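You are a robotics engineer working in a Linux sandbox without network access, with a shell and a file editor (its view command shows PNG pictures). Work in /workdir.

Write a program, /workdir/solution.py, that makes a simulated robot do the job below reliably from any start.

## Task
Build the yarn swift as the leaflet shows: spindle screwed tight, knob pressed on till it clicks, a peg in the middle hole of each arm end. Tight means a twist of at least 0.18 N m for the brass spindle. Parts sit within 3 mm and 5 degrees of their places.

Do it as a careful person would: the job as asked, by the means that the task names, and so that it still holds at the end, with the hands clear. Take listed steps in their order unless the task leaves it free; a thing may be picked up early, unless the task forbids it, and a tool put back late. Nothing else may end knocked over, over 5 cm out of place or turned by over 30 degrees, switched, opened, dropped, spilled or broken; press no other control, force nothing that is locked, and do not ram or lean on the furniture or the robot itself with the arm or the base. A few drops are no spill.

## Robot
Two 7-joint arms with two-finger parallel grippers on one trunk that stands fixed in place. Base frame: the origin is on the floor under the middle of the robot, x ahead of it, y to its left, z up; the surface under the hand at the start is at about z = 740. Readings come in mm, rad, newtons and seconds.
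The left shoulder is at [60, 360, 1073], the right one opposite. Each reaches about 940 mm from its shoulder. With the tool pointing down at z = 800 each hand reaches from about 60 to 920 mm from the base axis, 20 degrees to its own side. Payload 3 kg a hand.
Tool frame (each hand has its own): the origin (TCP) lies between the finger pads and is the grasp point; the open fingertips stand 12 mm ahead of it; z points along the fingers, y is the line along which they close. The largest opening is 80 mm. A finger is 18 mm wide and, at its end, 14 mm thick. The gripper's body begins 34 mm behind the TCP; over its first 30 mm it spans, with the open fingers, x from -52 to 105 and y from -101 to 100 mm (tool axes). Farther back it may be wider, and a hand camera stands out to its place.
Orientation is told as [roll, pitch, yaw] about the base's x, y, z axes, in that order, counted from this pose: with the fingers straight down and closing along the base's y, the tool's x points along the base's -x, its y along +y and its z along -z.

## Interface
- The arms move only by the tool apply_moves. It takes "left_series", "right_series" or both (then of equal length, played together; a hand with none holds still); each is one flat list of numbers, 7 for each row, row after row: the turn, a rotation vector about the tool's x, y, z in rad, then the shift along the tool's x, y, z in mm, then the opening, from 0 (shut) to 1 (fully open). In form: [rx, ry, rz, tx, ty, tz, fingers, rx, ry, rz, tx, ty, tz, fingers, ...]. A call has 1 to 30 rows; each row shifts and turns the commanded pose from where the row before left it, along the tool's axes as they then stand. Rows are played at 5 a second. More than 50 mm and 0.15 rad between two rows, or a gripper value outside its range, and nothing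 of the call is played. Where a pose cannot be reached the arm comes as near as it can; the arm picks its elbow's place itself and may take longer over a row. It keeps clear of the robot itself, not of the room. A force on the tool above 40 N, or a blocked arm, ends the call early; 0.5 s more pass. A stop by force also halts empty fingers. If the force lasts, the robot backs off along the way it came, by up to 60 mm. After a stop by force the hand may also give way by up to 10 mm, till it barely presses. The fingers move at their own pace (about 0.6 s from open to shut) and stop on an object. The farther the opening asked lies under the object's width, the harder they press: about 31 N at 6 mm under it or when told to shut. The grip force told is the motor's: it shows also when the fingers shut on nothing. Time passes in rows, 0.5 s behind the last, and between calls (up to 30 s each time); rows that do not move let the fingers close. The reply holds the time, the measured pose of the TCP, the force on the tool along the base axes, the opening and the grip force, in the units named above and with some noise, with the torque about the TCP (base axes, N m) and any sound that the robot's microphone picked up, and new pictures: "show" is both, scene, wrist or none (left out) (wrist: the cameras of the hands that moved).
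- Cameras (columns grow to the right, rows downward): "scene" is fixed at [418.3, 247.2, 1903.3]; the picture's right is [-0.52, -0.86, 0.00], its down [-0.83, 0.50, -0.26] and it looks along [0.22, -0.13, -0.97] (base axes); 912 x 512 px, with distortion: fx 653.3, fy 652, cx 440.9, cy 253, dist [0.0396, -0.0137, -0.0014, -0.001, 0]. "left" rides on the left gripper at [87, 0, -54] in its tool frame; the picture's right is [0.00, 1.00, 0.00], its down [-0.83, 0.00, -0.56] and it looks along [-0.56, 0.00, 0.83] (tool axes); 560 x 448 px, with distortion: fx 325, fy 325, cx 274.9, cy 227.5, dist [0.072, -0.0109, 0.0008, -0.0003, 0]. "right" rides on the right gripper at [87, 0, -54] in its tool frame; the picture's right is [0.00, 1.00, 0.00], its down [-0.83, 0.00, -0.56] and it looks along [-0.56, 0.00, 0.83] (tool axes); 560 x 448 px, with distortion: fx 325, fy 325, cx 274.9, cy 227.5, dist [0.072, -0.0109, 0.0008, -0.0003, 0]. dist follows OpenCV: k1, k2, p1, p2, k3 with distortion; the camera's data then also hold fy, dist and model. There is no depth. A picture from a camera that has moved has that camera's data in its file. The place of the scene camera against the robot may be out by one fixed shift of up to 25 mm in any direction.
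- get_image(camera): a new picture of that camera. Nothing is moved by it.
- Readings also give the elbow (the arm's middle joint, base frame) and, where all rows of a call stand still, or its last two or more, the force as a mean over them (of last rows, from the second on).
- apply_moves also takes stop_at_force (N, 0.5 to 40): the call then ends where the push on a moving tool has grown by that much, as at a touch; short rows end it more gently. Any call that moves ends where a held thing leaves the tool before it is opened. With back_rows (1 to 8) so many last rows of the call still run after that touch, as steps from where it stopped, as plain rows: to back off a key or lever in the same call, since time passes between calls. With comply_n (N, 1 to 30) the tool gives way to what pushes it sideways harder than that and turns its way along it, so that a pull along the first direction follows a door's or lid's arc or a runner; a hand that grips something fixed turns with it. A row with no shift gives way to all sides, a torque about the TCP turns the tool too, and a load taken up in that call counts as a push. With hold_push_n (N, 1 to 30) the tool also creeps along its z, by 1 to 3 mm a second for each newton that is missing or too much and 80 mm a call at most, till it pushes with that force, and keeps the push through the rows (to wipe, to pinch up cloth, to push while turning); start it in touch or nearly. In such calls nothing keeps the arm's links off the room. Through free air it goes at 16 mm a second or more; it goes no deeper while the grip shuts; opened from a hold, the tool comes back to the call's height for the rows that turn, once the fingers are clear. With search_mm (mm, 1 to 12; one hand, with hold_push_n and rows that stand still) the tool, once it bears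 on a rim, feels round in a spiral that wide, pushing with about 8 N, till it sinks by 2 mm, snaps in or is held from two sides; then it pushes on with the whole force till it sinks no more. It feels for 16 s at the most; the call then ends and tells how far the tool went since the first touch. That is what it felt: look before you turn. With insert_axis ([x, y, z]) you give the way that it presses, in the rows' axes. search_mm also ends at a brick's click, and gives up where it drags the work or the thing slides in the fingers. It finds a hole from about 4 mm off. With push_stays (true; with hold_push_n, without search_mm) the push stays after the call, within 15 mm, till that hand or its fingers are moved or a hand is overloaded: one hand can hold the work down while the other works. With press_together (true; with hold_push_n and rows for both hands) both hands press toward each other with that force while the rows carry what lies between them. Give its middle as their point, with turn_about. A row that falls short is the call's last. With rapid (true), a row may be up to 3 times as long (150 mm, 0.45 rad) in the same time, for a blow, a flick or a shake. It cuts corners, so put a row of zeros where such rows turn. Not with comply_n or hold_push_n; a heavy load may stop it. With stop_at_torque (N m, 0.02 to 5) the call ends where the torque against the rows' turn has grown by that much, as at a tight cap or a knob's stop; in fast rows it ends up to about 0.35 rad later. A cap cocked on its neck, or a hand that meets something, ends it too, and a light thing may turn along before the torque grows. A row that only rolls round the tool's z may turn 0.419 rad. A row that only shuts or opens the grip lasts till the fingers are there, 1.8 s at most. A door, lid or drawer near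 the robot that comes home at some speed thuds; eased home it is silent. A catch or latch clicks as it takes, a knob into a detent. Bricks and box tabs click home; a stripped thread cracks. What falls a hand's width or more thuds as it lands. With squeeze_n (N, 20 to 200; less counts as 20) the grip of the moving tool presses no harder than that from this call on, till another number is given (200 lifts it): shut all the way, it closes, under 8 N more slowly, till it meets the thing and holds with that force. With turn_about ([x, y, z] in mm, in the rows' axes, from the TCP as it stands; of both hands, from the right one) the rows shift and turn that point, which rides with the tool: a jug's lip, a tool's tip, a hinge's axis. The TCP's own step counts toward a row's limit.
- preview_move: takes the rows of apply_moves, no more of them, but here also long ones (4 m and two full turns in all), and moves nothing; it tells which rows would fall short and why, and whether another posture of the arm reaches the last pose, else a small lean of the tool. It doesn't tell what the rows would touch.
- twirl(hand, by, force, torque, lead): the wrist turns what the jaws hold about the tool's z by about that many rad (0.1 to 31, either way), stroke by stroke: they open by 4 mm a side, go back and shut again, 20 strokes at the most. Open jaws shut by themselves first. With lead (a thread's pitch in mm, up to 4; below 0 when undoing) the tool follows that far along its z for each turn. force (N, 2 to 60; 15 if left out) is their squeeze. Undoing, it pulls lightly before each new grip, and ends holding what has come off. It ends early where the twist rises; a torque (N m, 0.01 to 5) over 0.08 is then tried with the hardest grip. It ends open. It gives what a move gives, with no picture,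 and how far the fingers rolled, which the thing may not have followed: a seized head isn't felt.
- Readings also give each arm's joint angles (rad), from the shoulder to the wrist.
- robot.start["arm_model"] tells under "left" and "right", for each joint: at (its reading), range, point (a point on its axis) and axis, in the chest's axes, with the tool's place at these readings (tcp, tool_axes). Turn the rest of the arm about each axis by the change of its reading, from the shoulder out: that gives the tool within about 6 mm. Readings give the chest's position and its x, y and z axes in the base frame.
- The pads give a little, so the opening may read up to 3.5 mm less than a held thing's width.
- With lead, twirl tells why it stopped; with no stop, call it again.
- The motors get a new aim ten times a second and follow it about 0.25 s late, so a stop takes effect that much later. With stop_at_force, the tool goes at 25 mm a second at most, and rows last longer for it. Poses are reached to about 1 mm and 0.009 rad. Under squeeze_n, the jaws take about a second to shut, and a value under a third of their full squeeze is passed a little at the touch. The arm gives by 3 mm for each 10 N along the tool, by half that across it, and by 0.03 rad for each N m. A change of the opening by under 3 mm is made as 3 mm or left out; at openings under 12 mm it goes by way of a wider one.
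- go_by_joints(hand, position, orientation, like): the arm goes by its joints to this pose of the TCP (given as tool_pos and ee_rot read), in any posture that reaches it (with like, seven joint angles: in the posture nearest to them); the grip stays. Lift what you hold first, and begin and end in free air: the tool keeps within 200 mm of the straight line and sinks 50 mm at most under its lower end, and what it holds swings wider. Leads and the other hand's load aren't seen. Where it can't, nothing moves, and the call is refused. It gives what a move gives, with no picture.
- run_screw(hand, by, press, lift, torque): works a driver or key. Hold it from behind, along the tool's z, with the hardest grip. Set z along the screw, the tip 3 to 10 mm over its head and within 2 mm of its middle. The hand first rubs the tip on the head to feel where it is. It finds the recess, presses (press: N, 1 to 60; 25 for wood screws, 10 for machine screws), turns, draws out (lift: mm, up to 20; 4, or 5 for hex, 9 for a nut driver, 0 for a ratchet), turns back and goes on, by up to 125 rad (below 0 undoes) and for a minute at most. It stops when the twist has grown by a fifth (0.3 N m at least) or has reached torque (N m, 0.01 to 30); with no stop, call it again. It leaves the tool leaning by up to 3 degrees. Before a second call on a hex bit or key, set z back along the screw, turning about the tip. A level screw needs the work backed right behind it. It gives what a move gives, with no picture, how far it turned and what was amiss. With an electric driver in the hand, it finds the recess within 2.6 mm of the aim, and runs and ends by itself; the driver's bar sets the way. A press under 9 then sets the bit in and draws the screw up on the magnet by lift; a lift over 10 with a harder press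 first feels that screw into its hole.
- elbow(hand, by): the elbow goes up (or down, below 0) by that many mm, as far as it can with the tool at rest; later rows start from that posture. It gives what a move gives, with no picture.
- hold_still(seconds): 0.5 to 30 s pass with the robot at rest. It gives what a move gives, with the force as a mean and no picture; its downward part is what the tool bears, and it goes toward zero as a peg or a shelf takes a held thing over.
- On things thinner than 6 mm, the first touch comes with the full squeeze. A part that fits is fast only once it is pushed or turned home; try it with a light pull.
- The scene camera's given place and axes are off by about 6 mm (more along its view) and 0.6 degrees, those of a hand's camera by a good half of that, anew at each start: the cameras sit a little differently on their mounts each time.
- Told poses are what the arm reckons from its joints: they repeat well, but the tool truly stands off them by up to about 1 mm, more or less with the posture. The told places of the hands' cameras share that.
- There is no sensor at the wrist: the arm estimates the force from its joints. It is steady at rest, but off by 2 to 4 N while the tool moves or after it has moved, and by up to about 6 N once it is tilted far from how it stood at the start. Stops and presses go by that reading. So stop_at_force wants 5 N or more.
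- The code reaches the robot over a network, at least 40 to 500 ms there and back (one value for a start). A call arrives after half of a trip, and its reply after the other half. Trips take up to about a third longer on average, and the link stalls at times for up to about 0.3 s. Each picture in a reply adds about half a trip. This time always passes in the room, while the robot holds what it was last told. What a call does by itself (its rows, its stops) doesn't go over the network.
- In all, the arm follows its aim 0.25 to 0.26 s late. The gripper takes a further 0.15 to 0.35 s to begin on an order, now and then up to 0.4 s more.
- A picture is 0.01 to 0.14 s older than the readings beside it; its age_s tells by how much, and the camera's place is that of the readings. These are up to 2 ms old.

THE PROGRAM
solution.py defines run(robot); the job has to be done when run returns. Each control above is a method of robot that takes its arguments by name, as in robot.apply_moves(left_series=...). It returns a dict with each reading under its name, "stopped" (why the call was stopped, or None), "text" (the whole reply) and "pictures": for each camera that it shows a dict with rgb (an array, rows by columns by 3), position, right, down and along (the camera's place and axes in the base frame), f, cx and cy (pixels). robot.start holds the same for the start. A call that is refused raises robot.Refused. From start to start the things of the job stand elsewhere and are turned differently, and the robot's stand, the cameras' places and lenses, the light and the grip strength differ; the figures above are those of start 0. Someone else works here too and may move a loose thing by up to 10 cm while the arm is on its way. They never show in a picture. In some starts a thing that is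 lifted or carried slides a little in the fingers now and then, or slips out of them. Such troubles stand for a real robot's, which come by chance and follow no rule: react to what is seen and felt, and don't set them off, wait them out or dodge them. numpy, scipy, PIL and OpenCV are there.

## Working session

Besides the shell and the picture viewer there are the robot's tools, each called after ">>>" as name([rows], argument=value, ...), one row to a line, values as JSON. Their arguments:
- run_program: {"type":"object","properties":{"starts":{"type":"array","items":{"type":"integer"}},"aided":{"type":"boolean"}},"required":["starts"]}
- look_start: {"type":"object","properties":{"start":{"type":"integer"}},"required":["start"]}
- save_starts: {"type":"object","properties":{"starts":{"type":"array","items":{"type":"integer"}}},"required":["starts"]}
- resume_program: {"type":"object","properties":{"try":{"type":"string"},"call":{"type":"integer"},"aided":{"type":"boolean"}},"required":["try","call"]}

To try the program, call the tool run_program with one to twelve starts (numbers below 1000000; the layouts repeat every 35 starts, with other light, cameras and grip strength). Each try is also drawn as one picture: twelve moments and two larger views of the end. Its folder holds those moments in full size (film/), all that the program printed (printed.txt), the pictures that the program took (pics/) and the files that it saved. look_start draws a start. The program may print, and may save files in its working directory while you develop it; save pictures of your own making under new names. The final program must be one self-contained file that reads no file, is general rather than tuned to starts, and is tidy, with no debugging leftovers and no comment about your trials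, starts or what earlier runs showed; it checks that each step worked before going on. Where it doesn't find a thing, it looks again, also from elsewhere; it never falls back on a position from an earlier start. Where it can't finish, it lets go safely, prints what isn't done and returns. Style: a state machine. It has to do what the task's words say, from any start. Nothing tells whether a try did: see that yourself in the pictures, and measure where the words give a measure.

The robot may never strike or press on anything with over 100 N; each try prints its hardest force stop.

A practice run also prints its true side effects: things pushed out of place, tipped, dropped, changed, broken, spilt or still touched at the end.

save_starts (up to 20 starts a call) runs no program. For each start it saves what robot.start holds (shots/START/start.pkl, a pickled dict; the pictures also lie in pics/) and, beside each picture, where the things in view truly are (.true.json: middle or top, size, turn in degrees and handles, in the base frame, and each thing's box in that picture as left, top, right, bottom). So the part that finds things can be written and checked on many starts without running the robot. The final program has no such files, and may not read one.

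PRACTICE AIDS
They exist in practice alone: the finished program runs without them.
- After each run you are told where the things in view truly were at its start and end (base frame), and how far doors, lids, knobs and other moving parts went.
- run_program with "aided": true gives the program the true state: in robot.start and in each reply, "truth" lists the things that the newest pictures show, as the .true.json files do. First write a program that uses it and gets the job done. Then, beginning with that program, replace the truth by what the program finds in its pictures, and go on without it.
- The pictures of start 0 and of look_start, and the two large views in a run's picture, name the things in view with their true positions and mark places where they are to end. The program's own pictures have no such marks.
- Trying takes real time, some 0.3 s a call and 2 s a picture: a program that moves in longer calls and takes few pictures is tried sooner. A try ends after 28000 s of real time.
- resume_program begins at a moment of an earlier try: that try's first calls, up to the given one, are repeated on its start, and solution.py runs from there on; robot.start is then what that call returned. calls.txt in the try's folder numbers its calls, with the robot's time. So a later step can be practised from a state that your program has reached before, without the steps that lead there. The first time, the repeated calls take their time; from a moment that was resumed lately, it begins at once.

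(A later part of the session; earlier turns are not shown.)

```bash
cd /workdir; cat src/00_head.py src/10_shapes.py src/15_parts.py
```

```text
"""Builds the yarn swift: two crossed feet, brass spindle, two crossed arms, knob, four pegs.

The hand cameras calibrate themselves on the parts and find each part by fitting its shape to
the edges in the pictures.  A state machine takes the leaflet's steps in order, checks each one
and repeats what failed.  Units are mm, rad and N; a pose is a 4 x 4 matrix in the base frame.
"""
import contextlib
import copy
import itertools
import math
import re
from collections import Counter, namedtuple
from enum import Enum, auto
from functools import cached_property

import cv2
import numpy as np
from numpy.linalg import inv as inverse
from scipy.optimize import linprog
from scipy.spatial import ConvexHull, cKDTree
from scipy.spatial.transform import Rotation

PI = math.pi
UP = np.array([0.0, 0.0, 1.0])
HANDS = ("left", "right")


class Trouble(Exception):
    """A step did not work."""


# ---------------------------------------------------------------- poses

def pose(point=(0, 0, 0), turn=(0, 0, 0)):
    out = np.eye(4)
    out[:3, :3] = cv2.Rodrigues(np.array(turn, float))[0]
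    out[:3, 3] = point
    return out


def shift(x=0.0, y=0.0, z=0.0):
    out = np.eye(4)
    out[:3, 3] = x, y, z
    return out


def about(axis, angle):
    return pose(turn=np.eye(3)["xyz".index(axis)] * angle)


def flat(x, y, z, yaw=0.0):
    return pose((x, y, z), (0, 0, yaw))


def carry(frame, points):
    return np.asarray(points, float) @ frame[:3, :3].T + frame[:3, 3]


def turn_of(frame):
    return Rotation.from_matrix(frame[:3, :3]).as_rotvec()


def yaw_of(frame):
    return math.atan2(frame[1, 0], frame[0, 0])


def tilt_of(frame):
    return math.acos(np.clip(frame[2, 2], -1, 1))


def wrap(angle, period=2 * PI):
    return (angle + period / 2) % period - period / 2


def unit(vectors):
    vectors = np.asarray(vectors, float)
    return vectors / np.maximum(np.linalg.norm(vectors, axis=-1, keepdims=True), 1e-9)


def apart(a, b):
    """Distance and angle between two poses."""
    step = inverse(a) @ b
    return np.linalg.norm(step[:3, 3]), np.linalg.norm(turn_of(step))


DOWN = about("y", PI)


def tool_at(point, yaw=0.0, pitch=0.0):
    """Fingers down, camera looking toward yaw; a positive pitch swings the fingertips back."""
    return flat(*point, yaw) @ about("y", pitch) @ DOWN


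def way_up(tools):
    """The steepest direction that runs along the pads."""
    return unit(UP - tools[..., 2:3, 1] * tools[..., :3, 1])


def raised(tools, height=70.0):
    """Tool poses drawn back upward along their pads; by default to where the hand hovers."""
    out = np.array(tools)
    out[..., :3, 3] += height * way_up(out)
    return out


# ---------------------------------------------------------------- shapes

# Tint of each stuff against the table: log red/green, log green/blue, log brightness.
TABLE, BEECH, WALNUT, RED, BRASS, STEEL, RUBBER, PLASTIC, PAPER, YARN, BORE = range(11)
METALS = (BRASS, STEEL)
TINTS = np.array([[0, 0, 0], [0.27, 0.42, 0.15], [0.45, 0.5, -0.7], [0.8, 0.7, -0.4],
                  [0.25, 0.7, 0.2], [0.05, 0.1, 0.1], [0.08, 0.08, -1.2], [0.08, 0.08, 0.3],
                  [0.12, 0.12, 0.45], [-0.6, 0.05, -0.1], [0.3, 0.4, -2.5]])


class Solid:
    """A convex piece of a shape."""

    def __init__(self, corners, stuff):
        self.corners = np.array(corners, float)
        self.stuff = stuff
        hull = ConvexHull(self.corners)
        self.planes = np.unique(hull.equations.round(6), axis=0)
        self.triangles = self.corners[hull.simplices]
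        self.middle = self.corners.mean(0)
        self.radius = np.linalg.norm(self.corners - self.middle, axis=1).max()


def box(xs, ys, zs, stuff):
    return Solid(list(itertools.product(xs, ys, zs)), stuff)


def circle(count):
    angles = (np.arange(count) + 0.5) * 2 * PI / count
    return np.c_[np.cos(angles), np.sin(angles), np.zeros(count)]


class Shape:
    """Convex solids, and points along the edges that a picture may show.

    An edge point is a row: place, direction, the normals of its two faces, stuff inside and
    stuff outside.  The last is -1 unless the edge is a mark on a face, like a hole's rim.
    """

    def __init__(self, stuff, solids=()):
        self.stuff, self.solids = stuff, list(solids)
        self.edges = np.zeros((0, 14))
        self.flanks = np.zeros((0, 5))
        self.spins, self.rests, self.grasps, self.far_grasps = np.eye(4)[None], [], [], []
        self.play = np.zeros(6)

    @cached_property
    def corners(self):
        return np.vstack([solid.corners for solid in self.solids])

    @cached_property
    def core(self):
        """Points well inside the shape."""
        return np.vstack([solid.middle + share * (solid.corners - solid.middle)
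                          for solid in self.solids for share in (0.3, 0.6)])

    @cached_property
    def skin(self):
        """Points all over the shape's surface."""
        spacing = 20 if self.stuff in (PAPER, PLASTIC) else 6
        points = [self.corners]
        for triangle in np.vstack([solid.triangles for solid in self.solids]):
            count = int(np.linalg.norm(triangle - triangle[[1, 2, 0]], axis=1).max() / spacing * 1.5) + 1
            shares = [(i, j, count - i - j) for i in range(count + 1) for j in range(count + 1 - i)]
            points.append(np.array(shares) @ triangle / count)
        points = np.vstack(points)
        return points[np.unique(np.round(points / spacing), axis=0, return_index=True)[1]]

    def add_edge(self, places, directions, first, second, inside, outside=-1):
        rows = np.zeros((len(places), 14))
        rows[:, :3], rows[:, 3:6], rows[:, 6:9], rows[:, 9:12] = places, directions, first, second
        rows[:, 12:] = inside, outside
        self.edges = np.vstack([self.edges, rows])

    def add_line(self, a, b, first, second, stuff, spacing=4.0):
        a, b = np.array(a, float), np.array(b, float)
        count = int(np.clip(np.linalg.norm(b - a) / spacing + 0.37, 3, 40))
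        share = (np.arange(count)[:, None] + 0.75) / (count + 0.5)
        self.add_edge(a + share * (b - a), unit(b - a), first, second, stuff)

    def add_prism(self, outline, width, stuff):
        """Edges of an outline in x and z, counterclockwise, drawn out along y."""
        corners = np.array([(x, 0, z) for x, z in outline], float)
        sides = np.roll(corners, -1, 0) - corners
        normals = unit(np.c_[sides[:, 2], sides[:, 1], -sides[:, 0]])
        half = np.array([0, width / 2, 0])
        for i, corner in enumerate(corners):
            if sides[i - 1] @ normals[i] > 1e-6:
                self.add_line(corner - half, corner + half, normals[i - 1], normals[i], stuff, 2.0)
            if np.linalg.norm(sides[i]) > 4:
                for side in (half, -half):
                    self.add_line(corner + side, corner + sides[i] + side, normals[i], unit(side), stuff)

    def add_mark(self, middle, radius, facing, inside, outside):
        ring = circle(20)
        self.add_edge(np.array(middle) + radius * ring, np.cross(UP, ring), facing * UP, ring,
                      inside, outside)

    def add_turned(self, profile, stuff):
        """A body of revolution about z; the profile lists radius and height from below."""
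        corners = np.array([(0, profile[0][1]), *profile, (0, profile[-1][1])], float)
        sides = np.diff(corners, axis=0)
        normals = unit(np.c_[sides[:, 1], -sides[:, 0]])
        for i in range(1, len(corners) - 1):
            (radius, z), (next_radius, next_z) = corners[i], corners[i + 1]
            if sides[i - 1] @ normals[i] > 1e-6:
                ring = circle(32 if radius > 7 else 14)
                faces = [n[0] * ring + n[1] * UP for n in normals[i - 1:i + 1]]
                self.add_edge(radius * ring + z * UP, np.cross(UP, ring), *faces, stuff)
            if next_z > z:
                ring = circle(12)
                self.solids.append(Solid(np.r_[radius * ring + z * UP, next_radius * ring + next_z * UP], stuff))
                count = int((next_z - z) / 2 + 0.87)
                for share in (np.arange(count) + 0.5) / count:
                    self.flanks = np.vstack([self.flanks, [*(corners[i] + share * sides[i]), *normals[i], stuff]])

    def outline(self, eye):
        """The edge points that bound the shape, or mark it, as seen from eye."""
        edges = self.edges
        sight = unit(eye - edges[:, :3])
        first, second = (sight * edges[:, 6:9]).sum(1), (sight * edges[:, 9:12]).sum(1)
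        found = [edges[np.where(edges[:, 13] >= 0, first > 0.3, first * second < 0)]]
        radius, z, out, up, stuff = self.flanks.T
        cosine = (out * radius - up * (eye[2] - z)) / (out * max(math.hypot(*eye[:2]), 1e-6))
        seen = abs(cosine) < 0.95
        radius, z, out, up, stuff = self.flanks[seen].T
        for side in (1, -1):
            angle = math.atan2(eye[1], eye[0]) + side * np.arccos(cosine[seen])
            c, s = np.cos(angle), np.sin(angle)
            normal = np.c_[out * c, out * s, up]
            found.append(np.c_[radius * c, radius * s, z, -up * c, -up * s, out,
                               normal, normal, stuff, np.full(len(z), -1)])
        return np.vstack(found)

    def depth_along(self, eye, rays):
        """How far each unit ray runs until it meets the shape, and the stuff there."""
        depth, stuff = np.full(len(rays), np.inf), np.zeros(len(rays), int)
        for solid in self.solids:
            offset = solid.middle - eye
            near = np.flatnonzero(offset @ offset - np.maximum(rays @ offset, 0) ** 2 < solid.radius ** 2)
            if len(near):
                rate = rays[near] @ solid.planes[:, :3].T + 1e-12
                meet = -(solid.planes[:, :3] @ eye + solid.planes[:, 3]) / rate
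                enter = np.where(rate < 0, meet, 0).max(1)
                hit = (enter < np.where(rate > 0, meet, np.inf).min(1)) & (enter < depth[near])
                depth[near[hit]], stuff[near[hit]] = enter[hit], solid.stuff
        return depth, stuff

    def gap_to(self, points, within=np.inf):
        """A lower bound of each point's distance from the shape, capped at within."""
        gap = np.full(len(points), within, float)
        for solid in self.solids:
            near = np.flatnonzero(((points - solid.middle) ** 2).sum(1) < (solid.radius + within) ** 2)
            if len(near):
                beyond = (points[near] @ solid.planes[:, :3].T + solid.planes[:, 3]).max(1)
                gap[near] = np.minimum(gap[near], beyond)
        return gap

# ---------------------------------------------------------------- the parts

# A way to lie on the table: pose, size of the part that a top view shows, yaws worth a try.
Rest = namedtuple("Rest", "at length width height yaws")


class Grasp:
    """The tool's pose on a part; only a firm grasp may fit the part.

    A grasp of an overturned bar comes from so many quarter turns round the bar's length.
    """

    def __init__(self, tool, width, cost, firm, quarters=0):
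        self.tool, self.width, self.cost, self.firm, self.quarters = tool, width, cost, firm, quarters


def spins(count):
    return np.array([about("z", 2 * PI * i / count) for i in range(count)])


class Bar(Shape):
    """A bar with a half-lap notch; its origin is the middle of its underside as it is fitted."""

    def __init__(self, length, width, height, notch_up, stuff, holes):
        end, lap, half = length / 2, width / 2 + 0.6, height / 2
        sides = (-width / 2, width / 2)
        super().__init__(stuff, [box((-end, -lap), sides, (0, height), stuff), box((lap, end), sides, (0, height), stuff),
                                 box((-lap, lap), sides, (0, half) if notch_up else (half, height), stuff)])
        outline = [(-end, 0), (end, 0), (end, height), (lap, height), (lap, half), (-lap, half),
                   (-lap, height), (-end, height)]
        self.add_prism(outline if notch_up else [(-x, height - z) for x, z in outline], width, stuff)
        for x, radius in holes:
            self.add_mark((x, 0, half if notch_up and x == 0 else height), radius, 1, BORE, stuff)
        self.spins = spins(2)
        self.play = (0.4, 0.4, 0, 0, 0, 0.03)
        for quarters in (0, 1, 2, -1):
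            across, up = (height, width) if quarters % 2 else (width, height)
            lying = shift(z=up / 2) @ about("x", quarters * PI / 2) @ shift(z=-half)
            self.rests.append(Rest(lying, length, across, up, 1))
            offsets = [*np.arange(lap + 13, end - 10, 18)] + [0] * (quarters == 0)
            for offset, lean in itertools.product(offsets, np.radians((0, 12, -12, 24, -24, 36, -36))):
                tips = 12 * math.cos(lean) + 9.5 * abs(math.sin(lean))
                for x in {offset, -offset}:
                    tool = inverse(lying) @ tool_at((x, 0, tips + 2.5), 0, lean)
                    cost = abs(offset - lap - 13) / 10 + (x < 0) * 0.5 + 7 * abs(lean)
                    self.grasps.append(Grasp(tool, across, cost, offset < lap + 35 and not quarters, quarters))
        self.far_grasps = self.grasps


class Turned(Shape):
    """A body of revolution about z."""

    def __init__(self, stuff, *sections):
        super().__init__(stuff)
        for profile, own_stuff in sections:
            self.add_turned(profile, own_stuff)
        self.spins = spins(24)
        self.play = (0.4, 0.4, 0.3, 0.01, 0.01, 0)

    def add_grasps(self, z, width, cost, firm, leans, back=0.0):
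        """Grasps across the axis at height z; each lean is from the axis, in degrees, with its cost."""
        for lean, extra in leans.items():
            for angle in {lean, -lean}:
                tool = tool_at((0, 0, z), 0, math.radians(angle)) @ shift(z=-back)
                self.grasps.append(Grasp(tool, width, cost + extra, firm))

    def add_far_grasps(self, z, width, leans, back):
        """Grasps with the very fingertips, at finely spaced leans."""
        self.far_grasps += [Grasp(tool_at((0, 0, z), 0, math.radians(angle)) @ shift(z=-back), width, 5, False)
                            for lean in leans for angle in {lean, -lean}]


LYING = about("y", PI / 2)
END_FOR_END = shift(z=32) @ about("x", PI)

LOWER_FOOT = Bar(220, 40, 20, True, WALNUT, [])
LOWER_FOOT.add_mark((0, 0, 10), 8.1, 1, BRASS, WALNUT)
LOWER_FOOT.add_mark((0, 0, 10), 4, 1, BORE, BRASS)
UPPER_FOOT = Bar(220, 40, 20, False, WALNUT, [(0, 4.7)])
ARM_HOLES = [(0, 4.4)] + [(side * x, 5.3) for side in (1, -1) for x in (85, 110, 135)]
LOWER_ARM = Bar(310, 32, 18, True, BEECH, ARM_HOLES)
UPPER_ARM = Bar(310, 32, 18, False, BEECH, ARM_HOLES)

SPINDLE = Turned(BRASS, ([(3.8, -15.5), (3.8, 0)], STEEL),
                 ([(15.7, 0), (15.7, 4), (14, 4), (14, 28), (15.7, 28), (15.7, 32)], BRASS),
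                 ([(3.9, 32), (3.9, 61.7), (3.0, 62.5)], STEEL))
SPINDLE.add_mark((0, 0, 62.5), 3.0, 1, STEEL, STEEL)
SPINDLE.rests = [Rest(shift(-16, 0, 15.7) @ LYING, 32, 31, 31, 8)]
SPINDLE.add_grasps(48, 7.8, 0, True, {0: 0, 15: 1, 30: 1, 45: 1, 60: 1, 75: 1}, back=3)
SPINDLE.add_grasps(52, 7.8, 3, False, {45: 1, 60: 1, 90: 0, 105: 1, 120: 2}, back=6)
SPINDLE.add_grasps(16, 28, 0, False, {90: 0})
SPINDLE.add_grasps(16, 31.4, 2, False, {45: 2, 60: 1, 75: 0, 105: 0, 120: 1, 135: 2}, back=4)
SPINDLE.grasps += [Grasp(shift(z=16) @ about("x", side * PI / 2) @ shift(z=-back), 32, cost, False)
                   for side in (1, -1) for back, cost in ((18, 2), (21.5, 6))]
SPINDLE.far_grasps = SPINDLE.grasps[-4:]
SPINDLE.add_far_grasps(16, 31.4, range(50, 131, 5), back=6)
SPINDLE.add_far_grasps(55, 7.8, range(50, 91, 5), back=7)
SPINDLE.add_far_grasps(-12, 7.6, range(90, 131, 5), back=7)

KNOB = Turned(RED, ([(11.2, 0), (11.2, 9.4), (12.5, 9.4), (14.1, 20.8), (8.9, 28.5)], RED))
KNOB.rests = [Rest(np.eye(4), 26, 26, 28, 1), Rest(shift(-14, 0, 11.1) @ about("y", 1.43), 28, 26, 26, 8),
              Rest(shift(-12, 0, 23.3) @ about("y", 2.165), 28, 26, 30, 8), Rest(shift(z=28.5) @ about("y", PI), 26, 26, 28, 1)]
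KNOB.add_grasps(17, 28, 0, True, {0: 0})
KNOB.add_grasps(18, 28, 0, True, {15: 2, 30: 5, 45: 8, 60: 9, 75: 10}, back=3)
KNOB.add_grasps(19, 28, 3, False, {45: 3, 90: 2, 105: 2, 120: 2, 135: 3, 150: 1, 165: 1}, back=7)
KNOB.add_far_grasps(19.5, 28, range(5, 180, 5), back=7)

PEG = Turned(RED, ([(4.85, -16), (4.85, 0), (9, 0), (9, 19), (7, 30), (7, 64), (10, 78.5), (5.8, 84.3)], RED))
PEG.rests = [Rest(shift(-40, 0, 9) @ about("y", 1.557), 88, 17, 18, 2)]
PEG.add_grasps(57, 14, 0, True, {0: 0, 15: 2, 30: 4, 45: 6})
PEG.add_grasps(47, 14, 5, True, {60: 1, 75: 0, 90: 1}, back=8)

BLOCK = Shape(BEECH, [box((-100, 100), (-60, 60), (0, 24), BEECH)])
BLOCK.add_prism([(-100, 0), (100, 0), (100, 24), (-100, 24)], 120, BEECH)
BLOCK.add_mark((75, 35, 24), 5.75, 1, BORE, BEECH)
BLOCK.rests = [Rest(np.eye(4), 200, 120, 24, 2)]
SPINDLE_SLOT = shift(75, 35, 24)
PEG_SLOTS = [shift(x, y, 24) for x, y in ((-75, 35), (-40, -35), (-5, 35), (30, -35))]

LEAFLET_SIDE = [(0, 0), (200, 0), (140, 300)]
LEAFLET = Shape(PAPER, [Solid([(x, y, z) for x, z in LEAFLET_SIDE for y in (-210, 210)], PAPER)])
LEAFLET.add_prism(LEAFLET_SIDE, 420, PAPER)
LEAFLET.edges = LEAFLET.edges[LEAFLET.edges[:, 0] < LEAFLET.edges[:, 2] * 140 / 300 + 1]
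YARN_BALL = Turned(YARN, ([(40, 0), (60, 25), (60, 70), (40, 95)], YARN))
```

```bash
cd /workdir; cat src/20_vision.py src/25_finding.py
```

```text
# ---------------------------------------------------------------- pictures

class Thing:
    """A shape at a pose, which is None while it is not found; on is the thing that it sits in."""

    def __init__(self, name, shape, at=None):
        self.name, self.shape, self.at, self.on = name, shape, at, None
        self.last_seen, self.held = np.array([700.0, 0.0, 740.0]), False

    def lose(self):
        if self.at is not None:
            self.last_seen = self.at[:3, 3]
        self.at, self.on, self.held = None, None, False


def finger(side):
    shank = ((8, -7), (16, -7), (27, -26), (10, -26), (10, -36), (27, -36))
    return Shape(PLASTIC, [box((-9.5, 9.5), (0, side * 9), (-7, 12), RUBBER),
                           box((-9.5, 9.5), (side * 9, side * 14.5), (-7, 12), PLASTIC),
                           Solid([(x, side * y, z) for x in (-11, 11) for y, z in shank], PLASTIC)])


FINGERS = {side: finger(side) for side in (1, -1)}


def fingers_at(tool, width):
    return [Thing("finger", shape, tool @ shift(y=side * width / 2)) for side, shape in FINGERS.items()]


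class Camera:
    """What is learnt about a hand camera: how it sits on its mount, and the table's tint."""

    def __init__(self):
        self.mount = np.eye(4)
        self.table_tint = np.zeros(3, np.float32)

    def learn_tint(self, views):
        """The table is the coolest of the colours that fill much of the pictures."""
        tints = np.vstack([view.raw_tint()[:view.height * 2 // 3:3, ::3].reshape(-1, 3) for view in views if view.camera is self])
        warmth = tints[:, 0] + tints[:, 1]
        self.table_tint = np.median(tints[warmth < np.percentile(warmth, 20) + 0.1], axis=0)


class View:
    """One picture, with the place of its camera; hand lists the fingers and what they held."""

    def __init__(self, picture, camera, hand):
        self.camera, self.hand = camera, hand
        self.rgb = picture["rgb"].astype(np.float32)
        self.height, self.width = self.rgb.shape[:2]
        self.focal = np.array([picture["f"], picture.get("fy", picture["f"])])
        self.centre = np.array([picture["cx"], picture["cy"]])
        self.lens = np.array(picture.get("dist", np.zeros(5)), float)
        axes = np.array([picture["right"], picture["down"], picture["along"]]).T
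        self.told = pose(picture["position"], Rotation.from_matrix(axes).as_rotvec())
        self.jitter = np.eye(4)

    def raw_tint(self):
        logs = np.log(cv2.GaussianBlur(self.rgb, (0, 0), 0.7) + 8)
        return np.dstack([logs[..., 0] - logs[..., 1], logs[..., 1] - logs[..., 2], logs.mean(2)])

    @cached_property
    def tint(self):
        """Each pixel's tint against that of the bare table."""
        tint = self.raw_tint() - self.camera.table_tint
        bare = abs(tint[..., :2]).max(2) < 0.06
        if bare.mean() > 0.05:
            tint[..., 2] -= np.median(tint[..., 2][bare])
        return tint

    @property
    def at(self):
        return self.told @ self.camera.mount @ self.jitter

    def imagined(self, told, hand):
        """The same camera at another place, to work out what it would show."""
        other = copy.copy(self)
        other.told, other.hand, other.jitter = told, hand, np.eye(4)
        return other

    def pixels(self, points):
        """Pixels of base-frame points; those out of the lens's range land far outside."""
        seen = carry(inverse(self.at), points)
        x, y = seen[..., 0] / np.maximum(seen[..., 2], 1), seen[..., 1] / np.maximum(seen[..., 2], 1)
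        k1, k2, p1, p2, k3 = self.lens
        r2 = np.minimum(x * x + y * y, 1.6)
        gain = 1 + r2 * (k1 + r2 * (k2 + r2 * k3))
        bent = np.stack([x * gain + 2 * p1 * x * y + p2 * (r2 + 2 * x * x),
                         y * gain + 2 * p2 * x * y + p1 * (r2 + 2 * y * y)], -1)
        return np.where(seen[..., 2:] > 1, np.clip(bent, -9, 9), 9) * self.focal + self.centre

    def rays(self, pixels):
        matrix = np.array([[self.focal[0], 0, self.centre[0]], [0, self.focal[1], self.centre[1]], [0, 0, 1]])
        plain = cv2.undistortPoints(np.array(pixels, float).reshape(-1, 1, 2), matrix, self.lens)[:, 0]
        return unit(np.c_[plain, np.ones(len(plain))] @ self.at[:3, :3].T)

    def on_level(self, pixels, z):
        rays, eye = self.rays(pixels), self.at[:3, 3]
        return eye + rays * ((z - eye[2]) / np.minimum(rays[:, 2], -1e-3))[:, None]

    def shows(self, pixels, margin=0):
        return ((pixels > margin) & (pixels < np.array([self.width, self.height]) - 1 - margin)).all(-1)

    def first_met(self, rays, things):
        """Depth and stuff of the nearest thing along each ray."""
        depth, stuff = np.full(len(rays), np.inf), np.full(len(rays), TABLE)
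        for thing in (*things, *self.hand):
            back = inverse(thing.at)
            own_depth, own_stuff = thing.shape.depth_along(carry(back, self.at[:3, 3]), rays @ back[:3, :3].T)
            nearer = own_depth < depth
            depth[nearer], stuff[nearer] = own_depth[nearer], own_stuff[nearer]
        return depth, stuff

    def sees(self, points, things):
        lines = points - self.at[:3, 3]
        return self.shows(self.pixels(points), 10) & (self.first_met(unit(lines), things)[0] > np.linalg.norm(lines, axis=1))

    def cover(self, things):
        """A mask of the pixels that the things and the fingers hide, with a small rim."""
        pixels = np.stack(np.meshgrid(np.arange(1.5, self.width, 4), np.arange(1.5, self.height, 4)), -1)
        hidden = np.isfinite(self.first_met(self.rays(pixels), things)[0]).reshape(pixels.shape[:2])
        hidden = cv2.resize(hidden.astype(np.uint8), (self.width, self.height), interpolation=cv2.INTER_NEAREST)
        return cv2.dilate(hidden, np.ones((7, 7), np.uint8)) > 0

    def likeness(self, stuff):
        """From -1 to 1, how much each pixel looks like the stuff."""
        red, yellow, shade = np.moveaxis(self.tint, 2, 0)
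        warmth, redness = red + yellow, red - 0.75 * yellow
        if stuff == TABLE:
            return np.clip((0.15 - abs(warmth)) / 0.05, -1, 1)
        if stuff == YARN:
            return np.clip((-0.25 - red) / 0.1, -1, 1)
        if stuff == PAPER:
            return np.clip((warmth - 0.11) / 0.05, -1, 1)
        own = {BEECH: (shade + 0.5) / 0.2, WALNUT: (-0.2 - shade) / 0.2,
               RED: (redness - 0.05) / 0.1, BRASS: (-0.05 - redness) / 0.1}[stuff]
        if stuff == BRASS:  # bridges the highlight
            own = cv2.morphologyEx(np.where(warmth > 0.22, own, -1), cv2.MORPH_CLOSE, np.ones((15, 15), np.uint8))
        return np.minimum(np.clip((warmth - 0.22) / 0.1, -1, 1), np.clip(own, -0.4, 1))


def sample(image, pixels):
    pixels = np.asarray(pixels, np.float32)
    return cv2.remap(image, pixels[..., 0], pixels[..., 1], cv2.INTER_LINEAR, borderMode=cv2.BORDER_REPLICATE)


class Edges:
    """The edge points of one thing that one view should show, and where within reach it has them."""

    def __init__(self, view, thing, scene, reach=0):
        self.view, self.thing = view, thing
        rows = thing.shape.outline(carry(inverse(thing.at), view.at[:3, 3]))
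        places = carry(thing.at, rows[:, :3])
        pixels = view.pixels(places)
        keep = view.shows(pixels, reach + 4)
        rows, places, pixels = rows[keep], places[keep], pixels[keep]
        along = unit(view.pixels(carry(thing.at, rows[:, :3] + 0.1 * rows[:, 3:6])) - pixels)
        outward = np.where(rows[:, 13:] >= 0, rows[:, 9:12], rows[:, 6:9] + rows[:, 9:12])
        outward = view.pixels(carry(thing.at, rows[:, :3] + 0.1 * outward)) - pixels
        across = along[:, ::-1] * (1, -1)
        across *= np.where((across * outward).sum(1, keepdims=True) < 0, -1, 1)
        inside, outside = rows[:, 12].astype(int), rows[:, 13].astype(int)
        keep = np.zeros(len(rows), bool)
        if len(rows):
            probes = pixels + across * np.array([0, -2.5, 1.5, 4])[:, None, None]
            depth, stuff = view.first_met(view.rays(probes), scene)
            depth, stuff = depth.reshape(4, -1), stuff.reshape(4, -1)
            distance = np.linalg.norm(places - view.at[:3, 3], axis=1)
            bounding = (stuff[1] == inside) & (stuff[2] == stuff[3]) & (stuff[2] != inside) & (depth[2] > distance - 8)
            keep = (depth[0] > distance - 2) & np.where(outside >= 0, abs(depth - distance).max(0) < 10, bounding)
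            outside = np.where(outside >= 0, outside, stuff[2])
        self.shaded = (thing.at[2, :3] @ rows[keep, 6:9].T < -0.9) | (thing.at[2, :3] @ rows[keep, 9:12].T < -0.9)
        self.local, self.across = rows[keep, :3], across[keep]
        self.pixels, self.found = pixels[keep], np.zeros(keep.sum(), bool)
        if keep.any() and reach:
            self.search(along[keep], inside[keep], outside[keep], reach)

    def search(self, along, inside, outside, reach):
        """Takes the step of the expected tint across each edge point, then centres on it."""
        offsets = np.arange(-reach - 1.5, reach + 1.51, 0.5)
        tints = self.across_edge(self.view.tint, self.pixels, offsets, along) * (1, 1, 0.3)
        steps = tints[:, 6:] - tints[:, :-6]
        expected = (TINTS[outside] - TINTS[inside]) * (1, 1, 0.3)
        size = np.linalg.norm(expected, axis=1)
        strength = (steps * unit(expected)[:, None]).sum(2)
        shiny = (np.isin(inside, METALS) | np.isin(outside, METALS)) & (size < 0.7)
        strength[shiny] = np.maximum(strength[shiny], 0.8 * np.linalg.norm(steps[shiny], axis=2))
        offsets = offsets[3:-3]
        best = (strength * np.exp(-0.4 * (offsets / reach) ** 2)).argmax(1)
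        self.found = strength[np.arange(len(best)), best] > np.where(inside == BORE, 0.04, np.maximum(0.13 * size, 0.05))
        self.found &= (best > 0) & (best < len(offsets) - 1)
        self.pixels = self.pixels + self.across * offsets[best, None]
        offsets = np.arange(-2, 2.01, 0.5)
        for _ in range(2):
            colours = self.across_edge(self.view.rgb, self.pixels, offsets, along)
            change, beyond = colours[:, -1:] - colours[:, :1], unit(colours[:, -1:])
            change -= (self.shaded & (inside != WALNUT))[:, None, None] * beyond * (change * beyond).sum(2, keepdims=True)
            slopes = (np.diff(colours, axis=1) * unit(change)).sum(2)
            weights = np.maximum(slopes, 0) ** 2 + 1e-9
            self.pixels = self.pixels + self.across * (weights @ (offsets[1:] - 0.25) / weights.sum(1))[:, None]

    def across_edge(self, image, pixels, offsets, along):
        line = pixels[:, None] + self.across[:, None] * offsets[:, None]
        return sum(sample(image, line + side * along[:, None]) for side in (-0.8, 0, 0.8)) / 3

    def misses(self):
        return ((self.pixels - self.view.pixels(carry(self.thing.at, self.local))) * self.across).sum(1)

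    def agreeing(self):
        distances = np.linalg.norm(carry(self.thing.at, self.local) - self.view.at[:3, 3], axis=1)
        tolerance = np.clip(0.6 * self.view.focal[0] / distances, 1, 2)
        return self.found & (abs(self.misses()) < tolerance + self.shaded)

    def slopes(self, frame):
        """How each point moves across its edge when it is shifted and turned in frame's axes."""
        camera = self.view.at
        places = carry(self.thing.at, self.local)
        seen = carry(inverse(camera), places)
        pull = self.across * self.view.focal / seen[:, 2:]
        pull = np.c_[pull, -(pull * seen[:, :2]).sum(1) / seen[:, 2]] @ camera[:3, :3].T @ frame[:3, :3]
        return np.c_[pull, np.cross(carry(inverse(frame), places), pull)]


class Freedom:
    """Lets a fit shift and turn things together in the axes of a frame, each way by its spread."""

    def __init__(self, things, spread, frame):
        self.things, self.spread, self.frame = things, np.array(spread, float), frame
        self.moved = np.zeros(6)

    def slopes(self, edges):
        return edges.slopes(self.frame) if edges.thing in self.things else None

    def move(self, step):
        motion = self.frame @ pose(step[:3], step[3:]) @ inverse(self.frame)
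        for thing in self.things:
            thing.at = motion @ thing.at
        self.frame = shift(*self.frame[:3, :3] @ step[:3]) @ self.frame


class MountFreedom(Freedom):
    """Lets a fit change how a camera sits on its hand."""

    def __init__(self, camera):
        super().__init__((), (3, 3, 3, 0.01, 0.01, 0.01), None)
        self.camera = camera
        self.moved = np.r_[camera.mount[:3, 3], turn_of(camera.mount)]

    def slopes(self, edges):
        return -edges.slopes(edges.view.at) if edges.view.camera is self.camera else None

    def move(self, step):
        self.camera.mount = self.camera.mount @ pose(step[:3], step[3:])


class JitterFreedom(Freedom):
    """Lets a fit allow for the arm's own error at one picture."""

    def __init__(self, view):
        super().__init__((), (0.3, 0.3, 0.3, 0.0007, 0.0007, 0.0007), None)
        self.view = view
        self.moved = np.r_[view.jitter[:3, 3], turn_of(view.jitter)]

    def slopes(self, edges):
        return -edges.slopes(self.view.at) if edges.view is self.view else None

    def move(self, step):
        self.view.jitter = self.view.jitter @ pose(step[:3], step[3:])


def sliding(*things):
    """The freedom of things that stand or lie on the table."""
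    return Freedom(things, (30, 30, 0, 0, 0, 0.3), shift(*things[0].at[:3, 3]))


def fit(views, things, freedoms, scene, reaches=(8, 4, 2.5, 2)):
    """Moves what is free until the things' edges match the views; returns the last edges."""
    spread = np.concatenate([freedom.spread for freedom in freedoms])
    for reach in reaches:
        all_edges = [Edges(view, thing, scene, reach) for view in views for thing in things]
        all_edges = [edges for edges in all_edges if len(edges.found)]
        for tolerance in np.geomspace(reach, reach / 4, 4):
            normal = np.eye(len(spread))
            pull = -np.concatenate([freedom.moved for freedom in freedoms]) / np.maximum(spread, 1e-9) * (spread > 0)
            for edges in all_edges:
                blocks = [(i, freedom.slopes(edges)) for i, freedom in enumerate(freedoms)]
                blocks = [(i, slopes) for i, slopes in blocks if slopes is not None]
                if blocks:
                    columns = np.concatenate([np.arange(6) + 6 * i for i, _ in blocks])
                    slopes = np.hstack([slopes for _, slopes in blocks]) * spread[columns]
                    misses = edges.misses()
                    weights = edges.found * np.where(edges.shaded, 0.2, 1) / (1 + (misses / tolerance) ** 2) ** 1.5
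                    normal[np.ix_(columns, columns)] += slopes.T @ (slopes * weights[:, None])
                    pull[columns] += slopes.T @ (misses * weights)
            steps = (np.linalg.solve(normal, pull) * spread).reshape(-1, 6)
            for freedom, step in zip(freedoms, steps):
                freedom.move(step)
                freedom.moved = freedom.moved + step
    return all_edges


def agreement(all_edges, *things, within=np.inf):
    """The share of the things' expected edge points that the views bear out, and their number."""
    flags = [edges.agreeing()[abs(edges.local[:, 0]) < within] for edges in all_edges if edges.thing in things]
    count = sum(map(len, flags))
    return sum(flag.sum() for flag in flags) / (count + 5), count


def support(all_edges, frame=np.eye(4)):
    """The share of the edge points that bear a pose out, the way in frame's x and y where it is least."""
    expected, agreeing = 2 * np.eye(2), np.zeros((2, 2))
    for edges in all_edges:
        ways = unit(edges.slopes(frame)[:, :2])
        expected += ways.T @ ways
        agreeing += ways.T @ (ways * edges.agreeing()[:, None])
    return np.linalg.eigvals(np.linalg.solve(expected, agreeing)).real.min()


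def vagueness(all_edges, point):
    """How far off, per pixel of error, the edge points could leave a point that moves with them."""
    slopes = np.vstack([edges.slopes(shift(*point))[~edges.shaded][:, (0, 1, 5)] for edges in all_edges])
    return math.sqrt(np.linalg.eigvalsh(np.linalg.inv(slopes.T @ slopes + np.diag([0.01, 0.01, 100]))[:2, :2]).max())

# ---------------------------------------------------------------- finding things on the table

CELL = 3.0
PLAN = np.stack(np.meshgrid(np.arange(300, 1200, CELL), np.arange(-900, 900, CELL), [0.0], indexing="ij"), -1)[:, :, 0]


def plan_view(views, covers, stuff, level):
    """From -1 to 1, how much each cell of a level plane looks like the stuff; 0 where unseen."""
    total, count = np.zeros(PLAN.shape[:2], np.float32), np.zeros(PLAN.shape[:2], np.float32)
    for view, cover in zip(views, covers):
        pixels = cv2.resize(view.pixels(PLAN[2::5, 2::5] + level * UP), PLAN.shape[1::-1])
        seen = view.shows(pixels) & (sample(cover.astype(np.float32), pixels) < 0.5)
        total += seen * sample(view.likeness(stuff), pixels)
        count += seen
    return total / (count + 0.3)


def peaks(evidence, length, width, count):
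    """The best places (x, y, yaw) for a rectangle that is filled, and bare around."""
    reach = int((math.hypot(length, width) / 2 + 14) / CELL)
    x, y = np.mgrid[-reach:reach + 1, -reach:reach + 1] * CELL
    best, best_yaw = np.full(evidence.shape, -np.inf, np.float32), np.zeros(evidence.shape, np.float32)
    for yaw in np.linspace(0, PI, int(length / 7) if length > 1.3 * width else 1, endpoint=False):
        beyond = np.maximum(abs(x * math.cos(yaw) + y * math.sin(yaw)) - length / 2,
                            abs(y * math.cos(yaw) - x * math.sin(yaw)) - width / 2)
        inside, rim = beyond < 0, (beyond > 4) & (beyond < 14)
        filled, ringed = (cv2.filter2D(evidence, -1, mask / mask.sum(), borderType=cv2.BORDER_CONSTANT)
                          for mask in (inside, rim))
        score = np.minimum(filled - 0.6 * ringed, 4 * filled)
        best_yaw[score > best] = yaw
        best = np.maximum(best, score)
    found = []
    while len(found) < count and best.max() > 0.3:
        cell = np.unravel_index(best.argmax(), best.shape)
        found.append((*PLAN[cell][:2], best_yaw[cell]))
        near = abs(carry(inverse(flat(*PLAN[cell], best_yaw[cell])), PLAN))
        best[(near[..., 0] < 0.7 * length) & (near[..., 1] < 0.7 * width)] = -1
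    return found


class Table:
    """The table top: its height, and how far each cell lies inside its edge."""

    def __init__(self, z):
        self.z = z
        self.inset = np.zeros(PLAN.shape[:2], np.float32)
        self.left, self.right = 900.0, -900.0

    def trace(self, views):
        bare = plan_view(views, [view.cover(()) for view in views], TABLE, self.z) > 0.2
        bare = cv2.morphologyEx(bare.astype(np.uint8), cv2.MORPH_OPEN, np.ones((9, 9), np.uint8))
        outline = max(cv2.findContours(bare, cv2.RETR_EXTERNAL, cv2.CHAIN_APPROX_SIMPLE)[0], key=cv2.contourArea)
        top = cv2.fillConvexPoly(np.zeros_like(bare), cv2.convexHull(outline), 1)
        self.inset = cv2.distanceTransform(np.pad(top, 1), cv2.DIST_L2, 3)[1:-1, 1:-1] * CELL
        self.right, self.left = np.percentile(PLAN[top > 0][:, 1], (0.5, 99.5))

    def parking(self, side):
        """Where the hand of the left (1) or right (-1) side waits, with its upper arm upright."""
        return tool_at((450, np.clip(432 * side, self.right + 115, self.left - 115), self.z + 215))

    def spots(self):
        """Points spread over the top."""
        spots = PLAN[60::70, 30::75].reshape(-1, 3) + self.z * UP
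        return list(spots[self.inset_at(spots) > 0])

    def inset_at(self, points):
        cells = np.round((np.asarray(points)[..., :2] - PLAN[0, 0, :2]) / CELL).astype(int)
        cells = np.clip(cells, 0, np.array(self.inset.shape) - 1)
        return self.inset[cells[..., 0], cells[..., 1]]


def best_views(views, thing, scene, count):
    """The views that show the most of a thing's edges at the largest size."""
    sizes = [len(Edges(view, thing, [*scene, thing]).found) / np.linalg.norm(view.at[:3, 3] - thing.at[:3, 3])
             for view in views]
    return [views[i] for i in np.argsort(sizes)[::-1][:count] if sizes[i] > 0]


def filling(views, thing, scene):
    """From -1 to 1, how much the pixels inside a thing's outline look like its stuff."""
    values = [np.zeros(3)]
    for view in views:
        pixels = view.pixels(carry(thing.at, thing.shape.core))
        pixels = pixels[view.shows(pixels, 2)]
        if len(pixels):
            rays = view.rays(pixels)
            depth, stuff = view.first_met(rays, [thing])
            pixels = pixels[(stuff == thing.shape.stuff) & (depth < view.first_met(rays, scene)[0])]
        if len(pixels):
            values.append(sample(view.likeness(thing.shape.stuff), pixels[None])[0])
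    return np.concatenate(values).mean()


def try_pose(views, shape, at, scene, reaches=(8, 4, 2), leaning=False):
    """Fits a shape from a guessed pose; returns how well it matches, and the fitted pose."""
    trial = Thing("trial", shape, at)
    freedom = Freedom([trial], (30, 30, 5, 0.1, 0.1, 0.3), shift(*at[:3, 3])) if leaning else sliding(trial)
    all_edges = fit(views, [trial], [freedom], [*scene, trial], reaches)
    share = agreement(all_edges, trial)[0]
    if isinstance(shape, Bar):
        share *= 0.4 + 0.6 * agreement(all_edges, trial, within=22)[0]
    return share * np.clip(0.5 + filling(views, trial, scene), 0, 1), trial.at


def propped(shape, at, scene, table):
    """The pose in which a shape comes to rest on the things in its way; None where there are none."""
    points = np.vstack([carry(thing.at, thing.shape.skin) for thing in scene])
    if shape.gap_to(carry(inverse(at), points), 1).min() > -1.5:
        return None
    for _ in range(3):
        middle, corners = carry(at, shape.core.mean(0)), carry(at, shape.corners)
        far_below = middle - 1e4 * UP
        underside = shape.depth_along(carry(inverse(at), far_below), unit(points - far_below) @ at[:3, :3])[0]
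        lacking = np.linalg.norm(points - far_below, axis=1) - underside
        places = np.r_[points[lacking > -50], corners] - middle
        lacking = np.r_[lacking[lacking > -50], table.z - corners[:, 2]]
        lift, along_x, along_y = linprog((1, 0, 0), -np.c_[np.ones(len(places)), places[:, :2]], -lacking,
                                         bounds=((None, None), (-0.2, 0.2), (-0.2, 0.2))).x
        at = pose(middle + lift * UP, (along_y, -along_x, 0)) @ shift(*-middle) @ at
    return at


def search(views, shape, scene, table, rests, may_lean=False, level=0.0):
    """Looks for a shape anywhere on the table, or at a level above it; returns (score, pose), best first."""
    covers = [view.cover([thing for thing in scene if not level or thing.shape.stuff == shape.stuff]) for view in views]
    reaches = (16, 8, 4, 2) if isinstance(shape, Turned) else (8, 4, 2)
    matches = []
    for rest in rests:
        trust = 1.0 if rest is rests[0] else 0.85
        evidence = plan_view(views, covers, shape.stuff, table.z + level + rest.height / 2)
        for x, y, yaw in peaks(np.where(table.inset > 0, evidence, -0.5), rest.length, rest.width, 3):
            guesses = [flat(x, y, table.z + level, yaw + 2 * PI * i / rest.yaws) @ rest.at for i in range(rest.yaws)]
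            chosen = best_views(views, Thing("trial", shape, guesses[0]), scene, 4)
            for guess in guesses if chosen else ():
                score, at = try_pose(chosen, shape, guess, scene, reaches)
                matches.append((trust * score, at))
                at = propped(shape, at, scene, table) if may_lean else None
                if at is not None:
                    score, at = try_pose(chosen, shape, at, scene, (16, 8, 4, 2), True)
                    matches.append((0.9 * trust * score, at))
    return sorted(matches, key=lambda match: -match[0])


def pin_contrast(views, at, scene):
    """How clearly a rod shows where the outer half of the spindle's long pin would be."""
    contrasts, body = [], Thing("body", Shape(BRASS, [solid for solid in SPINDLE.solids if solid.stuff == BRASS]), at)
    for view in views:
        line = carry(at, np.outer(np.arange(50, 61, 1.0), UP))
        across = unit(np.cross(at[:3, 2], line[0] - view.at[:3, 3]))
        offsets = np.arange(-7, 7.1, 0.5)
        points = line[:, None] + offsets[:, None] * across
        pixels = view.pixels(points)
        distance = np.linalg.norm(line[0] - view.at[:3, 3])
        if not view.shows(pixels, 2).all():
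            continue
        rays = view.rays(pixels[::5, ::4])
        if (view.first_met(rays, scene)[0] > distance).all() and (view.first_met(rays, [body])[0] > 1e4).all():
            profile = np.median(sample(view.tint, pixels), axis=0)
            ends = profile[:4].mean(0), profile[-4:].mean(0)
            beyond = np.maximum(profile - np.maximum(*ends), np.minimum(*ends) - profile).clip(0)
            contrasts.append(np.linalg.norm(beyond[abs(offsets) < 3.5] * (3, 3, 1), axis=1).mean())
    return np.median(contrasts) if contrasts else None
```

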